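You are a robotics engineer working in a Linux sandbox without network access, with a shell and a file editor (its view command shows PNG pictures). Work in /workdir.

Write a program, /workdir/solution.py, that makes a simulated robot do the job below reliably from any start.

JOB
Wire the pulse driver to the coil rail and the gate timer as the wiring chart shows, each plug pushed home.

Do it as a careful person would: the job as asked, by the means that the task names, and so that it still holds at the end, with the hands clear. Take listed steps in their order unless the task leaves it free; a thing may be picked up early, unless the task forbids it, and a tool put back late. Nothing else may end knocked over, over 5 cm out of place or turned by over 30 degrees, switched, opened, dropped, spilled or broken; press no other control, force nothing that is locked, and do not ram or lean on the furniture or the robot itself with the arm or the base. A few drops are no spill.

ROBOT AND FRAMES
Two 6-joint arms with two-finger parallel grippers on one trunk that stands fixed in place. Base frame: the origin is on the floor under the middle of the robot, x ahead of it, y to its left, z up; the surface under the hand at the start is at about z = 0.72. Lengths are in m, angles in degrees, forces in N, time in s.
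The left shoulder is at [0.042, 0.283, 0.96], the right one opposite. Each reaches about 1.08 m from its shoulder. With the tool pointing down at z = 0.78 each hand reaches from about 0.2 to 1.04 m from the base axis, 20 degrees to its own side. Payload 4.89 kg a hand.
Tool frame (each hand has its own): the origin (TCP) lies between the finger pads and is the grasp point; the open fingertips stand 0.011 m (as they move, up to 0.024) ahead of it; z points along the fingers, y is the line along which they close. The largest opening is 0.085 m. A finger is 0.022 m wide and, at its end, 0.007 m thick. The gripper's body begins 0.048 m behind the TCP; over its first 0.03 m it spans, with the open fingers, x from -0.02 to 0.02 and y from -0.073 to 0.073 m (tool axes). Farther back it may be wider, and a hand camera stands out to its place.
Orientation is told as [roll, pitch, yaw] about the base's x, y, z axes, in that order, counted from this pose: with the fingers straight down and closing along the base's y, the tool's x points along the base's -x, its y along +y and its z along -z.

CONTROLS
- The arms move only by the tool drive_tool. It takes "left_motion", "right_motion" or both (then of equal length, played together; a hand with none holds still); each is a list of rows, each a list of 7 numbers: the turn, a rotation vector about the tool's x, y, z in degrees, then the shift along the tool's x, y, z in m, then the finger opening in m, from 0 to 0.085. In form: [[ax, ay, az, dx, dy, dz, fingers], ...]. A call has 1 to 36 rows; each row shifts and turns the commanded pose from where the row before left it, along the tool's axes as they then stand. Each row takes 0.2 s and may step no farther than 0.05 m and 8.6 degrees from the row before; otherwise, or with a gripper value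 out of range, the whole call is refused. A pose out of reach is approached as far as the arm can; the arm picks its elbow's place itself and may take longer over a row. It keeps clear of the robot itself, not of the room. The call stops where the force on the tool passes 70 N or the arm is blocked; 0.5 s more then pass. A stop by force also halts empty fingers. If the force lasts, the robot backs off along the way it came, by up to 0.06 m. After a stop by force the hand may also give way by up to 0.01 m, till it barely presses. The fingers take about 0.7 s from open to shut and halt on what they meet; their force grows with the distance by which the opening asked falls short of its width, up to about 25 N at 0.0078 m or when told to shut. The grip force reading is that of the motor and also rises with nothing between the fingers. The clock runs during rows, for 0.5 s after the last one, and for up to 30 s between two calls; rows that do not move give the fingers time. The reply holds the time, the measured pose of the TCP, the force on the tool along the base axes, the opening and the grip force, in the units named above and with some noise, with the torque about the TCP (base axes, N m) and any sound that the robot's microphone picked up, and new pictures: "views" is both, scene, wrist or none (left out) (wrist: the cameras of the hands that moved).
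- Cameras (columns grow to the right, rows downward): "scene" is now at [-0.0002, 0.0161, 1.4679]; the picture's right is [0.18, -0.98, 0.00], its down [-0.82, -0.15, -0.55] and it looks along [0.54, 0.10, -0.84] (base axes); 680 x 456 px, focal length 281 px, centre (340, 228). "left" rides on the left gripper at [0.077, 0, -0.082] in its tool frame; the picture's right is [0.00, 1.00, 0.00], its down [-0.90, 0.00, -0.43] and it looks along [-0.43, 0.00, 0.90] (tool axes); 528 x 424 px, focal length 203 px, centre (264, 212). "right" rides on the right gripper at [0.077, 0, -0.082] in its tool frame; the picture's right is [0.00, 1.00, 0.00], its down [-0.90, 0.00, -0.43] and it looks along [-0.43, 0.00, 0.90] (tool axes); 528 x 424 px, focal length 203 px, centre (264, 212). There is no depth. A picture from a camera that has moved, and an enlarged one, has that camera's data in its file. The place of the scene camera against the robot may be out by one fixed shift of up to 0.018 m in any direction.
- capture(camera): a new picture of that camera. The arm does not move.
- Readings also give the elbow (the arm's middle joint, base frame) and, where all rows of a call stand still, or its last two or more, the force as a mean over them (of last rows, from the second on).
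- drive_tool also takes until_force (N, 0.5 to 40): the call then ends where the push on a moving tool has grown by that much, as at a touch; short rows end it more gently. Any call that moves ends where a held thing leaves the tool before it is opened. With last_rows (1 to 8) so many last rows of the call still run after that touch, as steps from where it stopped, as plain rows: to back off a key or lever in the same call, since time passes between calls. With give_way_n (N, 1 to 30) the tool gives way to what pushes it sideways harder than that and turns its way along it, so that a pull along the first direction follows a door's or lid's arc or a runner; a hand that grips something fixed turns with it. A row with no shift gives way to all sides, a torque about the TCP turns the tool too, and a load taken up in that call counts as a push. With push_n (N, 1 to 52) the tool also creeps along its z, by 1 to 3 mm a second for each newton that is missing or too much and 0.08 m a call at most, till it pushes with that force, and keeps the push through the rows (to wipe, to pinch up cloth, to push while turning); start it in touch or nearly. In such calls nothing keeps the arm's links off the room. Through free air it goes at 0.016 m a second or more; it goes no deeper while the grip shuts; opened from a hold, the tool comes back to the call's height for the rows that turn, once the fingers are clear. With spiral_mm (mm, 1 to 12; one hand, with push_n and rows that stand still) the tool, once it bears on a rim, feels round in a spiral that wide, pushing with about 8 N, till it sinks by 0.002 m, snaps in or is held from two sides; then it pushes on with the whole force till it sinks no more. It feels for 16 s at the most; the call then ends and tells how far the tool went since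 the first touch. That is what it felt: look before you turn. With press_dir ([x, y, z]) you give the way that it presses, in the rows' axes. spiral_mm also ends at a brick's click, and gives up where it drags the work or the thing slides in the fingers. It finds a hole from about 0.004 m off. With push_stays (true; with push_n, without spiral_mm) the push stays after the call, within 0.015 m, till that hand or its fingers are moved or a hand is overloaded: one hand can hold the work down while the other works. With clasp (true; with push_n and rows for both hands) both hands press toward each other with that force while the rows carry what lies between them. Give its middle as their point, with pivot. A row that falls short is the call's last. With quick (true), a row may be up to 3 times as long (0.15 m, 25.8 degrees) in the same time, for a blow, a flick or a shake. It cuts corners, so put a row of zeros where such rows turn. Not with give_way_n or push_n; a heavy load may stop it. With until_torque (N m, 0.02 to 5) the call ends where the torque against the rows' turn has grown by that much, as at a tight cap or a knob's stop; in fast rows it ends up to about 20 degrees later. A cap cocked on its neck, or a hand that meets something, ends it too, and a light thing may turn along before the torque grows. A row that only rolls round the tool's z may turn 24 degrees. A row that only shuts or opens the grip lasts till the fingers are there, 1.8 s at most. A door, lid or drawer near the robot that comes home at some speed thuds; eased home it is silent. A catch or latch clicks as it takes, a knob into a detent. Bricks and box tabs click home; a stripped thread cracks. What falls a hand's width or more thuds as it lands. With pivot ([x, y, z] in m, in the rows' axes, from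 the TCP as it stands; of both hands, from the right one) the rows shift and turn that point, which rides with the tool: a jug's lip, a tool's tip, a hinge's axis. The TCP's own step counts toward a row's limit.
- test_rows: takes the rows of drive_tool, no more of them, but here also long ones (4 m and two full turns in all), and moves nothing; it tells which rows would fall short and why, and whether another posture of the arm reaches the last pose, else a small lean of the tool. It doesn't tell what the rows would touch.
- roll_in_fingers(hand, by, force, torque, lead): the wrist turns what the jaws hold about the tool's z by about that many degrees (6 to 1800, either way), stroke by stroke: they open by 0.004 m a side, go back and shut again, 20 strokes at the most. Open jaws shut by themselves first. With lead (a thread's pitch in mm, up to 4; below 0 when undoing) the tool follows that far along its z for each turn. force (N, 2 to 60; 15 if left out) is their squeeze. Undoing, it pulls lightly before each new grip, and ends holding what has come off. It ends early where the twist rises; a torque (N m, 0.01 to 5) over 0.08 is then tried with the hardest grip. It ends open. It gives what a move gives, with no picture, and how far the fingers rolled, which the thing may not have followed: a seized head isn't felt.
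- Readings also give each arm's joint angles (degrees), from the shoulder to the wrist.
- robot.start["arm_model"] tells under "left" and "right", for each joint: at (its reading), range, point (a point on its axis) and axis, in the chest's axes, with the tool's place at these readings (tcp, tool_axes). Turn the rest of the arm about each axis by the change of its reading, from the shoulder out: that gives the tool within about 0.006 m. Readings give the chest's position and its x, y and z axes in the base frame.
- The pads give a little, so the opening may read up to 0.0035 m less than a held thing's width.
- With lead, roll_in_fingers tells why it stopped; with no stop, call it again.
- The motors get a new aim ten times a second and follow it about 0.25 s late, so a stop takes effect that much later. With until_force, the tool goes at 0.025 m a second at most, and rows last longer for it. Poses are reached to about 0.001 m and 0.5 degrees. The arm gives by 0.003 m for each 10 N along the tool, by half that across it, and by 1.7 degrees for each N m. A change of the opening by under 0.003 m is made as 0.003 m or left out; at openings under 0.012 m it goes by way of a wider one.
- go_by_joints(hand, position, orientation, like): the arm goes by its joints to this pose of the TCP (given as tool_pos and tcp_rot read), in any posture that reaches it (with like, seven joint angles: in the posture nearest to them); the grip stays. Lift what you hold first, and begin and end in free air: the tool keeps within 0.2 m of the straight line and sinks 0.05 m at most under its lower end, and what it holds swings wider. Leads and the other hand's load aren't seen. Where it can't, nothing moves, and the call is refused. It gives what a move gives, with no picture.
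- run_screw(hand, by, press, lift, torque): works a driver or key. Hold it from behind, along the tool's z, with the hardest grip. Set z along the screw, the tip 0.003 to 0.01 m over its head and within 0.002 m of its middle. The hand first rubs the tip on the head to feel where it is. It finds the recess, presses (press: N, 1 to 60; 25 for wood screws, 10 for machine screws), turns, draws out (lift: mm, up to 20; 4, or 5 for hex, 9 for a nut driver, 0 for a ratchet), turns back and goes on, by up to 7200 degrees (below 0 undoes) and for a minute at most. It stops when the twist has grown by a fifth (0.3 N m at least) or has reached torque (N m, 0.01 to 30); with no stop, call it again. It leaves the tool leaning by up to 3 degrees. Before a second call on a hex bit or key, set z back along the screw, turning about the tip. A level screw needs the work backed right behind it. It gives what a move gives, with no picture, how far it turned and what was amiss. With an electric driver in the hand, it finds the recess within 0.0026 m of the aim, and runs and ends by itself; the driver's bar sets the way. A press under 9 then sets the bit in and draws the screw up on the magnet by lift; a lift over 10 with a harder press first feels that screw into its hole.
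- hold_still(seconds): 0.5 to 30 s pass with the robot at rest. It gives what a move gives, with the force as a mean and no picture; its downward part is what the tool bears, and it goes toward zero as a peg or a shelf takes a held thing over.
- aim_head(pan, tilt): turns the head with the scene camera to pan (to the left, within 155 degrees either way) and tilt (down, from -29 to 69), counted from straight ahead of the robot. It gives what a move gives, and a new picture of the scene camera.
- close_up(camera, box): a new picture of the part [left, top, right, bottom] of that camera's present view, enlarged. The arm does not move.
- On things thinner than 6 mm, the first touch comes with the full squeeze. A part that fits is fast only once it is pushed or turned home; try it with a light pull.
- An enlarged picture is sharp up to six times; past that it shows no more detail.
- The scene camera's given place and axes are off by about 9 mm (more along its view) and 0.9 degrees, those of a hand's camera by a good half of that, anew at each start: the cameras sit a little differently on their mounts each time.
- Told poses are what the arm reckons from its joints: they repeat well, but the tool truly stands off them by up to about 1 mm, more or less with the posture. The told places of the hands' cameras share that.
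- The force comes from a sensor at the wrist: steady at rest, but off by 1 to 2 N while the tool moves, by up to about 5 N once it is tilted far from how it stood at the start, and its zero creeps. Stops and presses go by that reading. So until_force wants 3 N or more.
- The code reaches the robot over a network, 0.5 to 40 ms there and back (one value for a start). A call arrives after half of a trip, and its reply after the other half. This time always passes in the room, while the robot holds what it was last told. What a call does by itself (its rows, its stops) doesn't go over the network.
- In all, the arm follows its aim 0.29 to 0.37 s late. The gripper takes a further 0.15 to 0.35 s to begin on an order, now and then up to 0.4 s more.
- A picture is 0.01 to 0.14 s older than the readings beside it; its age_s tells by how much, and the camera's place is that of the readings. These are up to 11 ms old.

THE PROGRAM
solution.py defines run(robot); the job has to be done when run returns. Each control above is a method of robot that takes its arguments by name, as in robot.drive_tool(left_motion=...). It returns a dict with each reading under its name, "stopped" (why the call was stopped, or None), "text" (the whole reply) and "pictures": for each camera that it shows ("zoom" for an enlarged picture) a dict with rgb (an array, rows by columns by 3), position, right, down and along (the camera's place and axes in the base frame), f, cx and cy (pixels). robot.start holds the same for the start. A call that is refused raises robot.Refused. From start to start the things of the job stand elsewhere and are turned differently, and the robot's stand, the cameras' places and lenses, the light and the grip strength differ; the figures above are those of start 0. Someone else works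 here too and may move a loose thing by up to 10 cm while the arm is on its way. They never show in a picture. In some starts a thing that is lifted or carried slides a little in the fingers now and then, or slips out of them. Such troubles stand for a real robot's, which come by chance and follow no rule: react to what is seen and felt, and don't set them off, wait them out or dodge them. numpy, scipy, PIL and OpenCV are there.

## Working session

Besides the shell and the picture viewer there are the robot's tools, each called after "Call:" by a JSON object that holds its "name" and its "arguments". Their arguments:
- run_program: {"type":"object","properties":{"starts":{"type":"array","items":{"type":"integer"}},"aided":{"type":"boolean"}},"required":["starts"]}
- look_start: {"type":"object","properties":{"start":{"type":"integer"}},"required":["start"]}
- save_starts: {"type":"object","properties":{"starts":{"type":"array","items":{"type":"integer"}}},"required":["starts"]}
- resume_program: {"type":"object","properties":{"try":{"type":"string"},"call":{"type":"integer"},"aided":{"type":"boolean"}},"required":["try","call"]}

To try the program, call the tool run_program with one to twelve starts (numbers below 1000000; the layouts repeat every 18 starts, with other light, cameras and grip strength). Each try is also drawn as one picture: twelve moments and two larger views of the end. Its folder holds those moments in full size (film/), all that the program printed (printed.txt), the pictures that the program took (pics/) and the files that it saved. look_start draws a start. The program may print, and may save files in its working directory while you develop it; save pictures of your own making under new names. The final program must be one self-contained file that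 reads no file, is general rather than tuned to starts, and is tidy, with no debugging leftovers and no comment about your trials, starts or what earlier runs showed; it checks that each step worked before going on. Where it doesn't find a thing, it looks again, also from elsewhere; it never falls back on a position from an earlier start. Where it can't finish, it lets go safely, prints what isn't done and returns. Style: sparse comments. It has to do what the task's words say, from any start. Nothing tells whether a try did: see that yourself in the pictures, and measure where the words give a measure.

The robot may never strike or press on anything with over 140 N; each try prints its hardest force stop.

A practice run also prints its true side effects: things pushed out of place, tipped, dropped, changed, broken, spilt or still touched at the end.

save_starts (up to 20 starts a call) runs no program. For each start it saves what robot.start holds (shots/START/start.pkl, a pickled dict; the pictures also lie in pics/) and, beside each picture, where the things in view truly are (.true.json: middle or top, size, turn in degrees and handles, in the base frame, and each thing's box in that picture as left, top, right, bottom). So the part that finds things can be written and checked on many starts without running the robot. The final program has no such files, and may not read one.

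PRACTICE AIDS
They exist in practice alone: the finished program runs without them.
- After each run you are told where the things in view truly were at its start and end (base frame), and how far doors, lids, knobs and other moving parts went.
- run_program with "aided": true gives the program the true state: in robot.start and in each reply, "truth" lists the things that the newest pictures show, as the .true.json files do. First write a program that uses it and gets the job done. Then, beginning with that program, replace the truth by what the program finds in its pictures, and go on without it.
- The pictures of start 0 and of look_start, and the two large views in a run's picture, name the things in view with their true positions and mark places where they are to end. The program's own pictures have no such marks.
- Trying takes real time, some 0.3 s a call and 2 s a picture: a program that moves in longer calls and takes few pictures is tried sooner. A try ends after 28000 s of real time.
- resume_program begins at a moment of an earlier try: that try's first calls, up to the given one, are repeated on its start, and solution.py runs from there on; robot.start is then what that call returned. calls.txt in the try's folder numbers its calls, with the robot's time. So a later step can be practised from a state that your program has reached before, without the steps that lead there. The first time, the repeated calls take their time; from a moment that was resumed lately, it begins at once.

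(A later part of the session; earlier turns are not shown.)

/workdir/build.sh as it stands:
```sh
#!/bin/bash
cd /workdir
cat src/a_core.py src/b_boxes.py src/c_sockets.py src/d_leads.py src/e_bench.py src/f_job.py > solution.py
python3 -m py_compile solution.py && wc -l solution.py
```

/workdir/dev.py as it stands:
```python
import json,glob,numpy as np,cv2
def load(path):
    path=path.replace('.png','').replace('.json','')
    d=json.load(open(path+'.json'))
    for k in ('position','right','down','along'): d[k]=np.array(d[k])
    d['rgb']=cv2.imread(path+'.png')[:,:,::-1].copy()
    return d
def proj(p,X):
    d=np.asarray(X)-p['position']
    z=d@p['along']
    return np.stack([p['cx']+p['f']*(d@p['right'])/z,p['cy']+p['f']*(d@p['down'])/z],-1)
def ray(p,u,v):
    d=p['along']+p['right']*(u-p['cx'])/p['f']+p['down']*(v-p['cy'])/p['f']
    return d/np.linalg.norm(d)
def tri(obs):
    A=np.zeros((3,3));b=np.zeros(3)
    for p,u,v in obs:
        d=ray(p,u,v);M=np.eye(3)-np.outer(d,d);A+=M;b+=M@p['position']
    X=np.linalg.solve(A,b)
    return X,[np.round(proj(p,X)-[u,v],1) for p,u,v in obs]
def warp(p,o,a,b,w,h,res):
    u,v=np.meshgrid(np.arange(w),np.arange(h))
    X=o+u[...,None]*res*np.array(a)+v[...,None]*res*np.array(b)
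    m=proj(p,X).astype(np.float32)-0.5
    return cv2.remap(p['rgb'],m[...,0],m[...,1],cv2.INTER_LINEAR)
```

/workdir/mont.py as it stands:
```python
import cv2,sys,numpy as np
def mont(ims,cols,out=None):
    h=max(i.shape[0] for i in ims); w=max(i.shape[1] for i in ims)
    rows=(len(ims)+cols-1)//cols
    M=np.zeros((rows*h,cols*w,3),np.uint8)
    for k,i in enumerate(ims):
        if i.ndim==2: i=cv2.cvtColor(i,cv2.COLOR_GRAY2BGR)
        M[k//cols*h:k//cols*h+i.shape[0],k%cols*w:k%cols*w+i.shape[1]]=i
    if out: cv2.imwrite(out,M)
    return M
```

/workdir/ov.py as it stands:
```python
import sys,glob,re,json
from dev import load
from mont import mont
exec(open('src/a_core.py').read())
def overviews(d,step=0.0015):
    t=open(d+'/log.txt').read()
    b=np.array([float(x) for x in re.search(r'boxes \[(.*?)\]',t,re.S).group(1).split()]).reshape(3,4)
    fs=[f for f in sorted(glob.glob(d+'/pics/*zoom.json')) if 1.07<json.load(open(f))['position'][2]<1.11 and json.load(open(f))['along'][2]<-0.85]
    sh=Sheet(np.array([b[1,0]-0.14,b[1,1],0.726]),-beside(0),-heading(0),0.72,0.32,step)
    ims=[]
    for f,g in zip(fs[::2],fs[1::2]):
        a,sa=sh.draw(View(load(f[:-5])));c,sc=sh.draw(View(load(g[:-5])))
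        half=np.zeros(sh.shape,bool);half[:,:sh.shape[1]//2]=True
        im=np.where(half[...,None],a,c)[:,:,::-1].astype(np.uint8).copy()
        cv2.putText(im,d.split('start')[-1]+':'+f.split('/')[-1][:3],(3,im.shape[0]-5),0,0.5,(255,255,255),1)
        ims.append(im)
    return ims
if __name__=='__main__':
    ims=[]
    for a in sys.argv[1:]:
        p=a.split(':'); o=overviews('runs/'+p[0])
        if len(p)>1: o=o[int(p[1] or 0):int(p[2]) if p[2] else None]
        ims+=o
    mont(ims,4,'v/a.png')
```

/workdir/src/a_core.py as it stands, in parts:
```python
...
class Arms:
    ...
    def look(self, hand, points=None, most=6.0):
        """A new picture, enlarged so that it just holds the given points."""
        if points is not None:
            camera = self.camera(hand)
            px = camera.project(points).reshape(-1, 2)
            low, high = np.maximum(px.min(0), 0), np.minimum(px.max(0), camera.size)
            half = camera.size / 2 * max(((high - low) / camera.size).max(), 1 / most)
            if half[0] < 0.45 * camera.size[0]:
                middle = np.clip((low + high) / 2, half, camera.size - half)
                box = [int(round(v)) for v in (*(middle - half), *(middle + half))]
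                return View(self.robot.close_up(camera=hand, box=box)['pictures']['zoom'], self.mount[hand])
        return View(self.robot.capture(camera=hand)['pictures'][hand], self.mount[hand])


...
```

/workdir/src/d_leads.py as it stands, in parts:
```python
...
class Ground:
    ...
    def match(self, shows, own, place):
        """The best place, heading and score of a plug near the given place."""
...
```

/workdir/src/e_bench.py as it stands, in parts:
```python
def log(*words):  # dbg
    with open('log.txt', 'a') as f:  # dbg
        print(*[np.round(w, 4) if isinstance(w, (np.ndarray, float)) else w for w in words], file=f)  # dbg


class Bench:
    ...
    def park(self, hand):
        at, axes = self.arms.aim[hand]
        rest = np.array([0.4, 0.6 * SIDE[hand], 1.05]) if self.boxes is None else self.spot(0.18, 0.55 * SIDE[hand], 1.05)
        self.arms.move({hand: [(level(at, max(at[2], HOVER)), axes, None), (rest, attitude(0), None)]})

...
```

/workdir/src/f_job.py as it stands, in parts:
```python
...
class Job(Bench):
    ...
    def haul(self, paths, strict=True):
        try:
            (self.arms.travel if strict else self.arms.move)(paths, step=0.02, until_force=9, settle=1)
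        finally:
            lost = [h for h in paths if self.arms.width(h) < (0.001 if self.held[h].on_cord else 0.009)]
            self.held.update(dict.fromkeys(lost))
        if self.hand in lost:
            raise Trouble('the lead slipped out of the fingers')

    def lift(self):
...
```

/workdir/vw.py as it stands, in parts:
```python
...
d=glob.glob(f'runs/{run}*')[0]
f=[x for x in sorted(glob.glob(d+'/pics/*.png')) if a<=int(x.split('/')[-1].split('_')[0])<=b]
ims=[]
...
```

```bash
cd /workdir && python3 - <<'E'
p='src/f_job.py'; s=open(p).read()
s=s.replace("""            self.held.update(dict.fromkeys(lost))
""","""            self.held.update(dict.fromkeys(lost))
            if self.other in lost:
                self.park(self.other)
""")
open(p,'w').write(s)
E
./build.sh
```

```text
1309 solution.py
```

Call:
{"name": "run_program", "arguments": {"starts": [0,1,2,3]}}

```text
start 0: the program ran to its end; ended at 674 s after 282 calls; force stops 0; side effects: none; picture: runs/010_start0/film.png
truly, at the start (base frame, m): red lead middle [0.47, 0.03, 0.723]; red plug middle [0.574, 0.051, 0.726], turned -90.0 degrees; red plug middle [0.574, 0.009, 0.726], turned -90.0 degrees; yellow lead middle [0.428, 0.255, 0.723]; yellow plug middle [0.529, 0.289, 0.726], turned -83.0 degrees; yellow plug middle [0.534, 0.248, 0.726], turned -83.0 degrees; blue lead middle [0.462, -0.124, 0.723]; blue plug middle [0.569, -0.12, 0.726], turned -99.0 degrees; blue plug middle [0.562, -0.161, 0.726], turned -99.0 degrees; green lead middle [0.48, -0.197, 0.723]; green plug middle [0.587, -0.217, 0.726], turned -112.0 degrees; green plug middle [0.571, -0.255, 0.726], turned -112.0 degrees; orange lead middle [0.477, 0.117, 0.723]; orange plug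 middle [0.575, 0.162, 0.726], turned -76.0 degrees; orange plug middle [0.585, 0.122, 0.726], turned -76.0 degrees; black lead middle [0.442, -0.032, 0.723]
truly, at the end (base frame, m): red lead middle [0.539, 0.161, 0.749]; red plug middle [0.621, 0.247, 0.754], turned -88.0 degrees; red plug middle [0.621, 0.088, 0.753], turned -91.0 degrees; yellow lead middle [0.532, 0.152, 0.738]; yellow plug middle [0.621, 0.212, 0.753], turned -90.0 degrees; yellow plug middle [0.621, 0.052, 0.754], turned -91.0 degrees; blue lead middle [0.525, 0.099, 0.74]; blue plug middle [0.62, 0.176, 0.755], turned -91.0 degrees; blue plug middle [0.621, 0.016, 0.753], turned -90.0 degrees; green lead middle [0.531, -0.12, 0.736]; green plug middle [0.623, -0.036, 0.754], turned -90.0 degrees; green plug middle [0.623, -0.189, 0.754], turned -90.0 degrees; orange lead middle [0.529, -0.157, 0.741]; orange plug middle [0.623, -0.072, 0.754], turned -90.0 degrees; orange plug middle [0.623, -0.225, 0.754], turned -90.0 degrees; black lead middle [0.524, -0.181, 0.736]
All twelve plugs are home.

start 1: the program ran to its end; ended at 570 s after 227 calls; force stops 0; side effects: none; picture: runs/010_start1/film.png
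truly, at the start (base frame, m): red lead middle [0.479, 0.008, 0.723]; red plug middle [0.583, 0.032, 0.726], turned -88.0 degrees; red plug middle [0.584, -0.01, 0.726], turned -88.0 degrees; yellow lead middle [0.477, 0.13, 0.723]; yellow plug middle [0.55, 0.201, 0.726], turned -64.0 degrees; yellow plug middle [0.581, 0.167, 0.726], turned -58.0 degrees; blue lead middle [0.469, -0.188, 0.723]; blue plug middle [0.575, -0.201, 0.726], turned -108.0 degrees; blue plug middle [0.562, -0.241, 0.726], turned -108.0 degrees; green lead middle [0.469, -0.306, 0.723]; green plug middle [0.577, -0.296, 0.726], turned -96.0 degrees; green plug middle [0.573, -0.338, 0.726], turned -96.0 degrees; orange lead middle [0.43, 0.096, 0.725]; orange plug middle [0.539, 0.108, 0.726], turned -92.0 degrees; orange plug middle [0.534, 0.072, 0.726], turned -92.0 degrees; black lead middle [0.429, -0.116, 0.723]
truly, at the end (base frame, m): red lead middle [0.532, 0.111, 0.736]; red plug middle [0.621, 0.198, 0.754], turned -90.0 degrees; red plug middle [0.621, 0.038, 0.754], turned -91.0 degrees; yellow lead middle [0.526, 0.085, 0.735]; yellow plug middle [0.621, 0.162, 0.754], turned -90.0 degrees; yellow plug middle [0.621, 0.002, 0.754], turned -91.0 degrees; blue lead middle [0.53, 0.036, 0.744]; blue plug middle [0.621, 0.126, 0.754], turned -90.0 degrees; blue plug middle [0.621, -0.034, 0.754], turned -90.0 degrees; green lead middle [0.523, -0.164, 0.741]; green plug middle [0.623, -0.086, 0.753], turned -90.0 degrees; green plug middle [0.623, -0.239, 0.754], turned -90.0 degrees; orange lead middle [0.524, -0.204, 0.738]; orange plug middle [0.623, -0.122, 0.754], turned -90.0 degrees; orange plug middle [0.623, -0.275, 0.754], turned -90.0 degrees; black lead middle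 [0.525, -0.222, 0.74]
All twelve plugs are home.

start 2: the program ran to its end; ended at 540 s after 226 calls; force stops 0; side effects: none; picture: runs/010_start2/film.png
truly, at the start (base frame, m): red lead middle [0.334, 0.023, 0.723]; red plug middle [0.409, 0.098, 0.726], turned -56.0 degrees; red plug middle [0.432, 0.064, 0.726], turned -56.0 degrees; yellow lead middle [0.363, 0.292, 0.723]; yellow plug middle [0.458, 0.339, 0.726], turned -76.0 degrees; yellow plug middle [0.469, 0.298, 0.726], turned -76.0 degrees; blue lead middle [0.339, -0.144, 0.723]; blue plug middle [0.432, -0.092, 0.726], turned -72.0 degrees; blue plug middle [0.445, -0.132, 0.726], turned -72.0 degrees; green lead middle [0.274, -0.232, 0.723]; green plug middle [0.363, -0.169, 0.726], turned -66.0 degrees; green plug middle [0.38, -0.207, 0.726], turned -66.0 degrees; orange lead middle [0.314, 0.141, 0.723]; orange plug middle [0.402, 0.204, 0.726], turned -66.0 degrees; orange plug middle [0.419, 0.166, 0.726], turned -66.0 degrees; black lead middle [0.327, -0.059, 0.723]
truly, at the end (base frame, m): red lead middle [0.425, 0.219, 0.738]; red plug middle [0.521, 0.298, 0.754], turned -90.0 degrees; red plug middle [0.521, 0.138, 0.754], turned -90.0 degrees; yellow lead middle [0.425, 0.183, 0.738]; yellow plug middle [0.521, 0.262, 0.754], turned -89.0 degrees; yellow plug middle [0.521, 0.102, 0.754], turned -90.0 degrees; blue lead middle [0.427, 0.136, 0.741]; blue plug middle [0.521, 0.226, 0.754], turned -90.0 degrees; blue plug middle [0.52, 0.066, 0.755], turned -91.0 degrees; green lead middle [0.435, -0.063, 0.744]; green plug middle [0.523, -0.139, 0.754], turned -90.0 degrees; green plug middle [0.523, 0.014, 0.754], turned -90.0 degrees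; orange lead middle [0.424, -0.099, 0.738]; orange plug middle [0.523, -0.022, 0.754], turned -90.0 degrees; orange plug middle [0.523, -0.175, 0.754], turned -90.0 degrees; black lead middle [0.424, -0.134, 0.737]
All twelve plugs are home.

start 3: the program ran to its end; ended at 705 s after 321 calls; force stops 0; side effects: none; picture: runs/010_start3/film.png
truly, at the start (base frame, m): red lead middle [0.464, -0.037, 0.723]; red plug middle [0.567, -0.009, 0.726], turned -86.0 degrees; red plug middle [0.57, -0.051, 0.726], turned -86.0 degrees; yellow lead middle [0.442, 0.193, 0.723]; yellow plug middle [0.548, 0.199, 0.726], turned -98.0 degrees; yellow plug middle [0.542, 0.158, 0.726], turned -98.0 degrees; blue lead middle [0.399, -0.137, 0.723]; blue plug middle [0.503, -0.16, 0.726], turned -114.0 degrees; blue plug middle [0.486, -0.198, 0.726], turned -114.0 degrees; green lead middle [0.399, -0.297, 0.723]; green plug middle [0.508, -0.303, 0.726], turned -104.0 degrees; green plug middle [0.497, -0.343, 0.726], turned -104.0 degrees; orange lead middle [0.435, 0.04, 0.723]; orange plug middle [0.516, 0.113, 0.726], turned -60.0 degrees; orange plug middle [0.537, 0.077, 0.726], turned -60.0 degrees; black lead middle [0.476, -0.182, 0.726]
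truly, at the end (base frame, m): red lead middle [0.546, 0.124, 0.747]; red plug middle [0.621, 0.198, 0.754], turned -90.0 degrees; red plug middle [0.621, 0.038, 0.754], turned -91.0 degrees; yellow lead middle [0.525, 0.078, 0.737]; yellow plug middle [0.621, 0.162, 0.754], turned -89.0 degrees; yellow plug middle [0.621, 0.002, 0.754], turned -90.0 degrees; blue lead middle [0.454, 0.012, 0.727]; blue plug middle [0.513, -0.145, 0.726], turned 25.0 degrees; blue plug middle [0.486, 0.174, 0.728], turned 165.0 degrees; green lead middle [0.526, -0.148, 0.739]; green plug middle [0.623, -0.086, 0.754], turned -90.0 degrees; green plug middle [0.623, -0.239, 0.754], turned -90.0 degrees; orange lead middle [0.537, -0.195, 0.736]; orange plug middle [0.623, -0.122, 0.754], turned -90.0 degrees; orange plug middle [0.623, -0.275, 0.754], turned -90.0 degrees; black lead middle [0.471, -0.021, 0.725]
Not plugged in: COIL 3, OUT 3, IN 3, GATE 3
```

```bash
cd /workdir && cat > lg.py <<'E'
import sys,glob,re
pat=sys.argv[2] if len(sys.argv)>2 else 'order|take|press|TROUBLE|spiral|regrip|laid|gaps'
for d in sorted(glob.glob('runs/'+sys.argv[1]),key=lambda d:(d.split('_')[0],int(d.split('start')[-1]))):
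    print('\n==',d[5:],end='')
    for l in open(d+'/log.txt'):
        if re.search(pat,l):
            l=l.strip(); a=l.split('|')
            t=re.sub(r'\s+',' ',a[0]).replace('np.float64','').replace('False','F').replace('True','T')
            t=re.sub(r'(\.\d{3})\d+',r'\1',t)
            t=re.sub(r'\(stopped in row (\d+).*?: (.{25}).*',r'(row \1 \2)',t)
            new=re.search('order|TROUBLE|gaps|take',t)
            if 'press' in t:
                v=[float(x) for x in re.search(r'\[(.*)\]',t)[1].split()]
                t='p%s(%.0f,%.0f)'%(t.split()[2],v[0],v[2])
            elif not new and len(a)>1: t=t.split(' ',1)[1]
            if len(a)>1:
                m=re.match(r' (\w) (\[.*?\]) (\[.*?\]) (\[.*?\]) (\S+) (\S+) (.*)',a[1])
                t+=(' '+m[1] if re.search('take|TROUBLE',l) or t[0]=='p' else '')+(' F'+m[4]+' w'+m[5] if re.search('TROUBLE|shut',l) else '')+(' SNAP' if 'snap' in l else '')+(' THUD' if 'thud' in l else '')
            print(('\n' if new else ' ; ')+t[:150],end='')
print()
E
python3 lg.py '010_start[012]'
```

```text
== 010_start0
19.4 order red yellow blue black green orange 2.780 
28.2 take red OUT 1 0.005 F 0.06 0.017 0 0.983  r ; p22(3,-0) r SNAP
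112.5 order yellow red blue black green orange 2.5 
115.7 take yellow OUT 2 0.005 F 0.098 0.257 7 0.986  r
138.7 take yellow COIL 2 0.005 F 0.138 0.274 21 0.985  l ; p22(3,-1) l SNAP ; p22(2,-0) r SNAP
181.5 order red blue black green orange 3.0 
189.6 take red COIL 1 0.005 F 0.095 0.019 -91 0.987  l ; p22(2,-1) l SNAP
220.9 order blue black green orange 2.0 
223.7 take blue COIL 3 0.005 F 0.067 -0.111 -9 0.980  l
247.6 take blue OUT 3 0.005 F 0.117 -0.131 -12 0.978  r ; p22(2,-1) l SNAP ; p22(2,-0) r SNAP
301.4 order black green orange 2.0 
309.7 take black IN 3 0.005 F 0.086 -0.016 -4 0.880  l
334.8 take black GATE 3 0.005 F 0.128 -0.033 -17 0.868  r ; p22(1,-1) r SNAP ; p22(1,-1) l SNAP
387.4 order green orange 2.0 
390.3 take green IN 1 0.005 F 0.052 -0.207 -22 0.975  l
414.2 take green GATE 1 0.008 F 0.046 -0.24 -26 0.968  r
417.4 TROUBLE far something is in the way of the green plug  r F[-0.5, -0.2, 7.4] w0.0203
431.0 take green GATE 1 0.005 F 0.1 -0.193 -33 0.978  r
436.7 TROUBLE far the green plug was not gripped  r F[-0.3, 0.3, 0.0] w0.0125
450.6 take green GATE 1 0.005 F 0.132 -0.168 -44 0.982  r ; p22(1,-1) r SNAP ; p22(1,-0) l SNAP
494.1 order orange 1.0 
496.6 take orange IN 2 0.005 T 0.061 0.171 14 0.986  l
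541.5 take orange GATE 2 0.005 T 0.08 0.133 -28 0.984  r ; p22(-12,1) r ; spiral  ; p36(6,-2) r ; regrip 
602.9 TROUBLE the plug is not home in GATE 2  r F[-0.3, -1.1, 0.5] w0.0208 ; p22(-0,-0) l SNAP
630.2 gaps [-1.0, -0.5, 0.0, 1.0, 1.0, 0.5, 1.5, 1.5, 1.5, 1.0, None, 1.5] 
632.4 order orange 0.0 
635.0 take orange GATE 2 0.005 F 0.037 -0.214 -20 0.976  r ; p22(1,-1) r SNAP
671.1 gaps [-0.5, -0.5, 0.0, 0.5, 0.5, 0.5, 1.5, 2.0, 2.0, 0.5, 0.5, 1.5] 
== 010_start1
17.1 order black orange yellow red blue green 1.893 
20.0 take black IN 3 0.005 F 0.109 -0.01 12 0.859  l
44.5 take black GATE 3 0.005 F 0.132 -0.026 -20 0.865  r ; p22(2,-1) r SNAP ; p22(2,-0) l SNAP
98.0 order orange yellow red blue green 1.854 
106.0 take orange GATE 2 0.005 F 0.103 0.131 -2 0.983  r
129.8 take orange IN 2 0.005 F 0.137 0.141 17 0.986  l ; p22(1,-1) r SNAP ; p22(-4,-1) l ; p36(3,-0) l SNAP
186.5 order yellow red blue green 1.821 
195.8 take yellow OUT 2 0.005 F 0.055 0.227 32 0.989  r
221.2 take yellow COIL 2 0.005 F 0.125 0.241 14 0.985  l ; p22(1,-1) l SNAP ; p22(0,-1) r SNAP
265.2 order red blue green 1.872 
272.3 take red COIL 1 0.008 F 0.052 0.092 1 0.979  l
314.0 take red OUT 1 0.005 F 0.08 0.128 -23 0.981  r ; p22(1,-1) l SNAP ; p22(1,-1) r SNAP
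367.9 order blue green 1.0 
375.7 take blue COIL 3 0.005 F 0.059 -0.141 -19 0.976  l
415.9 take blue OUT 3 0.005 F 0.095 -0.164 -35 0.984  r ; p22(1,-1) l SNAP ; p22(2,-2) r SNAP
470.1 order green 0.978 
473.1 take green GATE 1 0.005 F 0.064 -0.277 -6 0.979  r
499.2 take green IN 1 0.005 F 0.116 -0.262 10 0.977  l ; p22(2,-1) r SNAP ; p22(-0,-1) l SNAP
567.6 gaps [1.0, 1.0, 0.5, 0.5, 0.5, 0.5, 0.5, 0.5, 0.5, 0.5, 0.5, 1.0] 
== 010_start2
19.4 order black orange yellow red blue green 0.630 
22.1 take black IN 3 0.005 F 0.112 -0.049 16 0.914  l
46.4 take black GATE 3 0.005 F 0.124 -0.071 -22 0.843  r ; p22(-0,-0) r SNAP ; p22(1,-0) l SNAP
96.8 order orange yellow red blue green 4.292 
105.7 take orange GATE 2 0.005 F 0.116 0.125 25 0.986  r
129.7 take orange IN 2 0.005 F 0.158 0.143 29 0.987  l ; p22(-0,-0) r SNAP ; p22(-0,-0) l SNAP
181.4 order yellow red blue green 0.612 
189.8 take yellow OUT 2 0.005 F 0.063 0.257 15 0.984  r
213.5 take yellow COIL 2 0.005 F 0.121 0.276 13 0.985  l ; p22(2,-0) l SNAP ; p22(1,-0) r SNAP
256.6 order red blue green 4.316 
259.0 take red OUT 1 0.005 F 0.101 0.024 35 0.986  r
282.9 take red COIL 1 0.005 F 0.151 0.04 27 0.986  l ; p22(2,-0) l SNAP ; p22(2,0) r SNAP
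333.8 order blue green 4.491 
341.3 take blue COIL 3 0.005 F 0.104 -0.133 18 0.981  l
377.8 take blue OUT 3 0.005 F 0.075 -0.132 -26 0.979  r ; p22(1,1) l SNAP ; p22(-6,2) r ; p36(4,-3) r SNAP
432.3 order green 3.957 
434.5 take green GATE 1 0.005 F 0.175 -0.21 24 0.982  r
475.7 take green IN 1 0.005 F 0.194 -0.277 36 0.984  l ; p22(-3,-2) r ; p36(3,0) r SNAP ; p22(0,-1) l SNAP
535.6 gaps [0.0, -0.5, -0.5, 1.0, 1.0, 2.0, 2.0, 2.0, 2.0, 3.0, 2.5, 2.5] 
```

```bash
cd /workdir && grep -h -B2 colour runs/010_start*/log.txt | grep -E "colour|take" | awk '/take/{c=$3} /colour/{print c,$0}' | wc -l; for s in 0 1 2 3; do awk '/ take /{c=$3} /colour/{printf "%s %s %s %s %s | ", c,$2$3,$4,$5$6,$7; print ""}' runs/010_start$s/log.txt | head -0; python3 - <<E
import re
c=None;o=[]
for l in open('runs/010_start$s/log.txt'):
    if ' take ' in l: c=l.split()[2]
    if 'colour' in l:
        m=re.search(r'\[(.*)\] (\S+) (\S+)',l); v=max(float(x) for x in m[1].split()); o.append('%s h%.0f c%.2f v%.0f'%(c[:3],float(m[2]),float(m[3]),v))
print(' | '.join(o))
E
done; python3 lg.py '010_start3'; python3 lg.py '010_start0' 'take|grip|plan|down' | head -8
```

```text
51
red h2 c0.70 v96 | yel h48 c0.80 v111 | yel h48 c0.81 v119 | red h1 c0.65 v80 | blu h221 c0.69 v98 | blu h220 c0.67 v77 | bla h326 c0.02 v29 | bla h231 c0.02 v23 | gre h138 c0.53 v74 | gre h131 c0.23 v112 | gre h139 c0.36 v93 | ora h29 c0.73 v104 | ora h29 c0.77 v75 | ora h19 c0.72 v89
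bla h342 c0.03 v34 | bla h263 c0.03 v21 | ora h26 c0.75 v98 | ora h25 c0.78 v138 | yel h47 c0.80 v130 | yel h46 c0.81 v134 | red h360 c0.63 v98 | red h2 c0.72 v82 | blu h220 c0.63 v90 | blu h220 c0.53 v96 | gre h141 c0.56 v60 | gre h141 c0.58 v78
bla h353 c0.05 v36 | bla h9 c0.06 v30 | ora h26 c0.81 v99 | ora h25 c0.82 v146 | yel h47 c0.80 v115 | yel h46 c0.85 v118 | red h3 c0.74 v92 | red h2 c0.72 v126 | blu h219 c0.71 v99 | blu h217 c0.61 v96 | gre h142 c0.64 v66 | gre h141 c0.64 v87
yel h47 c0.79 v135 | yel h45 c0.79 v130 | red h3 c0.68 v100 | red h2 c0.56 v138 | ora h25 c0.74 v118 | ora h27 c0.78 v140 | gre h135 c0.41 v100 | blu h219 c0.68 v73 | blu h221 c0.64 v54 | gre h142 c0.78 v37 | gre h140 c0.33 v95 | blu h221 c0.78 v38 | gre h140 c0.37 v84

== 010_start3
15.4 order yellow red blue green black orange 2.717 
24.4 take yellow OUT 2 0.005 F 0.09 0.218 -8 0.985  r
47.7 take yellow COIL 2 0.005 F 0.131 0.232 14 0.986  l ; p22(2,-1) l SNAP ; p22(2,-1) r SNAP
91.0 order red blue green black orange 2.513 
93.6 take red OUT 1 0.005 F 0.064 0.008 4 0.983  r ; p22(3,-0) r SNAP
177.5 order red blue green black orange 3.459 
177.5 TROUBLE the red lead cannot be reached  r F[0.2, 0.4, 0.0] w0.0241
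197.2 gaps [None, 0.0, None, 1.0, 1.0, None, None, None, None, None, None, None] 
199.4 order red blue green black orange 4.752 
199.4 TROUBLE the red lead cannot be reached  r F[0.1, 0.0, -0.2] w0.0241
216.7 gaps [None, 0.5, None, 1.0, 1.0, None, None, None, None, None, None, None] 
218.8 order red blue green black orange 4.379 
218.8 TROUBLE the red lead cannot be reached  r F[0.2, -0.3, -0.3] w0.0241
237.3 gaps [None, 0.0, None, 1.5, 1.5, None, None, None, None, None, None, None] 
239.9 order red orange blue green black 1.610 
249.2 take red COIL 1 0.005 F 0.096 0.004 -68 0.987  l ; p22(2,-1) l SNAP
281.6 order orange blue green black 1.807 
289.6 take orange GATE 2 0.005 F 0.098 0.136 31 0.987  r
313.4 take orange IN 2 0.005 F 0.099 0.143 22 0.985  l ; p22(1,-1) r SNAP ; p22(-0,-1) l SNAP
368.4 order green blue black 1.427 
371.7 take green IN 1 0.005 F 0.132 -0.242 -14 0.979  l ; p22(-1,-1) l SNAP
444.0 order blue green black 2.891 
459.2 take blue OUT 3 0.038 F 0.14 -0.133 -30 0.885  l ; laid 0.156 -0.008 -78 
482.3 order blue green black 2.494 
495.9 take blue COIL 3 0.011 T 0.164 -0.046 -91 0.905  l
502.6 TROUBLE something is in the way of the blue plug  l F[-0.1, -0.2, 1.0] w0.0202
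516.2 gaps [0.0, -0.5, None, 1.0, 1.0, None, 2.0, 2.5, None, None, 1.0, None] 
518.7 order blue green black 2.419 
522.1 take blue OUT 3 0.011 T 0.161 -0.046 -89 0.898  r
528.7 TROUBLE something is in the way of the blue plug  r F[0.5, -0.1, 0.4] w0.0202
545.6 gaps [0.0, -0.5, None, 1.0, 1.0, None, 2.0, 2.5, None, None, 1.5, None] 
548.1 order blue green black 2.529 
552.5 take blue COIL 3 0.038 F 0.153 -0.048 -82 0.958  r ; laid 0.155 0.201 75 
580.1 order green blue black 5.232 
583.6 take green GATE 1 0.038 F 0.267 0.052 -150 0.970  r ; laid 0.155 -0.201 -74 
616.8 order green blue black 6.411 
620.4 take green GATE 1 0.005 F 0.146 -0.236 -77 0.982  r
625.8 TROUBLE the green plug was not gripped  r F[0.2, 0.0, -0.2] w0.0122
643.9 gaps [0.0, 0.0, None, 1.0, 1.0, None, 2.0, 2.5, None, None, 1.5, None] 
646.4 order blue black green 8.292 
649.7 take blue COIL 3 0.05 T 0.121 0.223 58 0.964  r ; laid 0.158 0.189 75 
675.4 order green blue black 5.162 
678.7 take green GATE 1 0.005 F 0.145 -0.231 -80 0.980  r ; p22(-0,-1) r SNAP

== 010_start0 ; plan red 3 right OUT 1 T 0.061 0.02 0 0.97 ; plan red 3 left COIL 1 T 0.06 0.062 0 0.97 ; grip (-11, 0.005, 0.026, np.F_)
28.2 take red OUT 1 0.005 F 0.06 0.017 0 0.983  r ; down 0.001  ; plan yellow 2 right OUT 2 T 0.099 0.259 7 0.98 ; plan yellow 27 left COIL 2 T 0.105 0.301 7 0.97 ; grip (-11, 0.005, 0.026, np.F_)
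115.7 take yellow OUT 2 0.005 F 0.098 0.257 7 0.986  r ; down 0.001  ; grip (-11, 0.005, 0.026, np.F_)
138.7 take yellow COIL 2 0.005 F 0.138 0.274 21 0.985  l ; down 0.0  ; plan red 2 left COIL 1 F 0.094 0.019 -90 0.98 ; grip (-11, 0.005, 0.026, np.F_)
189.6 take red COIL 1 0.005 F 0.095 0.019 -91 0.987  l ; down 0.000  ; plan blue 4 left COIL 3 T 0.066 -0.11 -10 0.96 ; plan blue 5 right OUT 3 T 0.072 -0.151 -10 0.96 ; grip (-11, 0.005, 0.026, np.F_)
223.7 take blue COIL 3 0.005 F 0.067 -0.111 -9 0.980  l ; down -0.000  ; grip (-11, 0.005, 0.026, np.F_)
247.6 take blue OUT 3 0.005 F 0.117 -0.131 -12 0.978  r ; down 0.001  ; plan black 10 left IN 3 T 0.085 -0.015 -2 0.9 ; plan black 11 right GATE 3 T 0.091 -0.056 -7 0.89 ; grip (-11, 0.005, 0.026, np.F_)
```

```bash
cd /workdir && python3 ov.py 010_start3 && python3 - <<'E'
import cv2
im=cv2.imread('v/a.png');print(im.shape)
E
```

```text
(852, 1920, 3)
```

View /workdir/v/a.png

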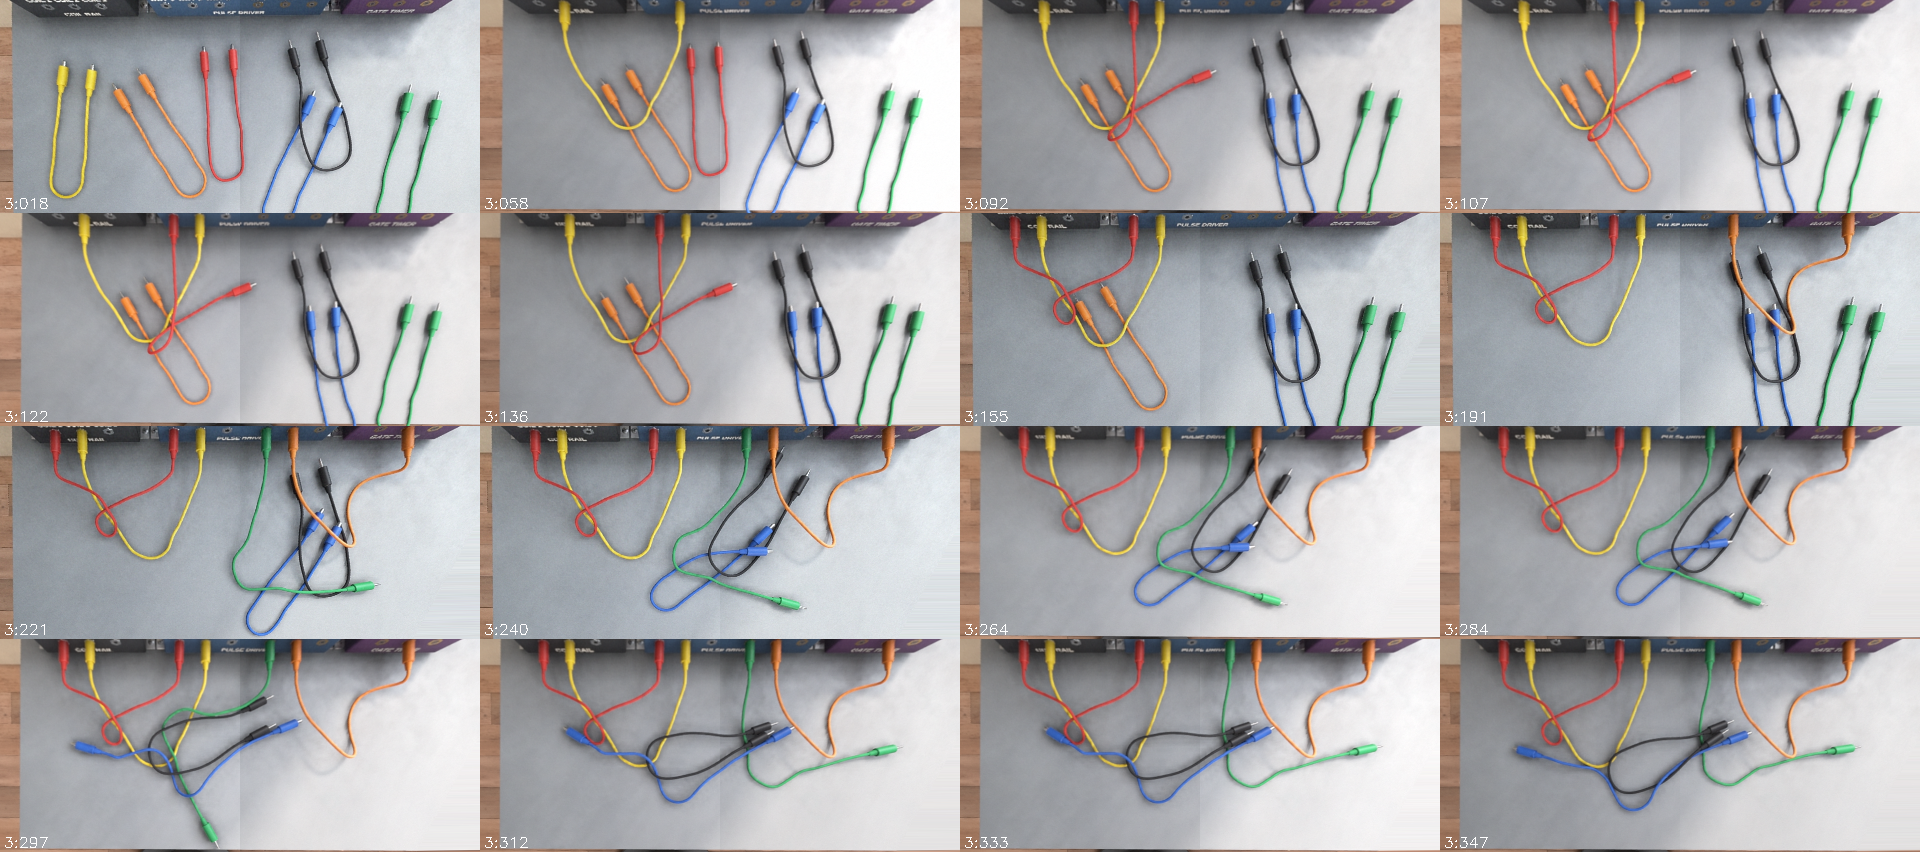

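```bash
cd /workdir && cat > pic.py <<'E'
import sys,glob,re,cv2,json
from mont import mont
# pic.py run t0 t1 [cols] [scale]: pictures taken between two robot times
def between(run,t0,t1):
    d='runs/'+run
    calls=[l.split() for l in open(d+'/calls.txt') if l[0].isdigit()]
    fs=sorted(glob.glob(d+'/pics/*.png'))
    byn={int(f.split('/')[-1].split('_')[0]):f for f in fs}
    out=[]
    for c in calls:
        if t0<=float(c[1])<=t1 and c[3] in('close_up','capture') and int(c[0]) in byn: out.append((byn[int(c[0])],c[0],c[1]))
    return out
if __name__=='__main__':
    ims=[]
    for a in sys.argv[3:]:
        r,t0,t1=a.split(':')
        for f,n,t in between(r,float(t0),float(t1)):
            im=cv2.imread(f); im=cv2.resize(im,(int(float(sys.argv[2])),int(float(sys.argv[2])*im.shape[0]/im.shape[1])),interpolation=cv2.INTER_AREA)
            cv2.putText(im,'%s #%s %ss'%(r.split('start')[-1],n,t),(3,14),0,0.5,(0,255,255),1); ims.append(im)
    mont(ims,int(sys.argv[1]),'v/a.png'); print(len(ims))
E
ls runs/010_start0/pics | head -30 | tr '\n' ' '; head -24 runs/010_start0/calls.txt | tr '\n' ';'; python3 pic.py 4 400 010_start0:28:112 010_start0:535:602
```

```text
000_left.json 000_left.png 000_right.json 000_right.png 000_scene.json 000_scene.png 002_zoom.json 002_zoom.png 003_zoom.json 003_zoom.png 005_zoom.json 005_zoom.png 006_zoom.json 006_zoom.png 009_zoom.json 009_zoom.png 010_zoom.json 010_zoom.png 014_zoom.json 014_zoom.png 016_zoom.json 016_zoom.png 018_zoom.json 018_zoom.png 021_zoom.json 021_zoom.png 022_zoom.json 022_zoom.png 026_zoom.json 026_zoom.png 1 1.9 s drive_tool;2 1.9 s close_up;3 2.3 s close_up;4 4.4 s drive_tool;5 4.4 s close_up;6 4.6 s close_up;7 7.3 s drive_tool;8 7.3 s close_up;9 7.4 s close_up;10 10.7 s drive_tool;11 13.4 s drive_tool;12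 13.4 s close_up;13 15.3 s drive_tool;14 15.4 s close_up;15 17.5 s drive_tool;16 17.5 s close_up;17 19.4 s drive_tool;18 19.4 s close_up;19 19.5 s close_up;20 24.6 s drive_tool;21 28.2 s drive_tool;22 28.2 s close_up;23 30.2 s drive_tool;24 32.2 s drive_tool;3
```

View /workdir/v/a.png

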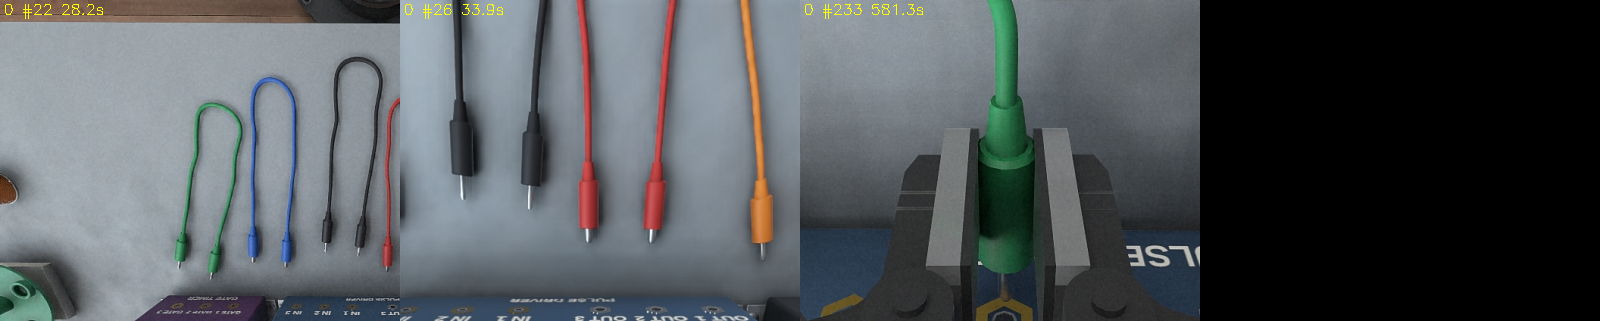

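```bash
cd /workdir && python3 - <<'E'
s=open('pic.py').read()
a=s.index("    byn="); b=s.index("    return out")
s=s[:a]+"""    fs=sorted([f for f in fs if not f.split('/')[-1].startswith('000')],key=lambda f:int(f.split('/')[-1].split('_')[0]))
    cs=[c for c in calls if c[3] in('close_up','capture')]
    out=[(f,c[0],c[1]) for f,c in zip(fs,cs) if t0<=float(c[1])<=t1]
"""+s[b:]
open('pic.py','w').write(s)
E
python3 pic.py 5 360 010_start0:35:100 010_start0:525:602
```

```text
9
```

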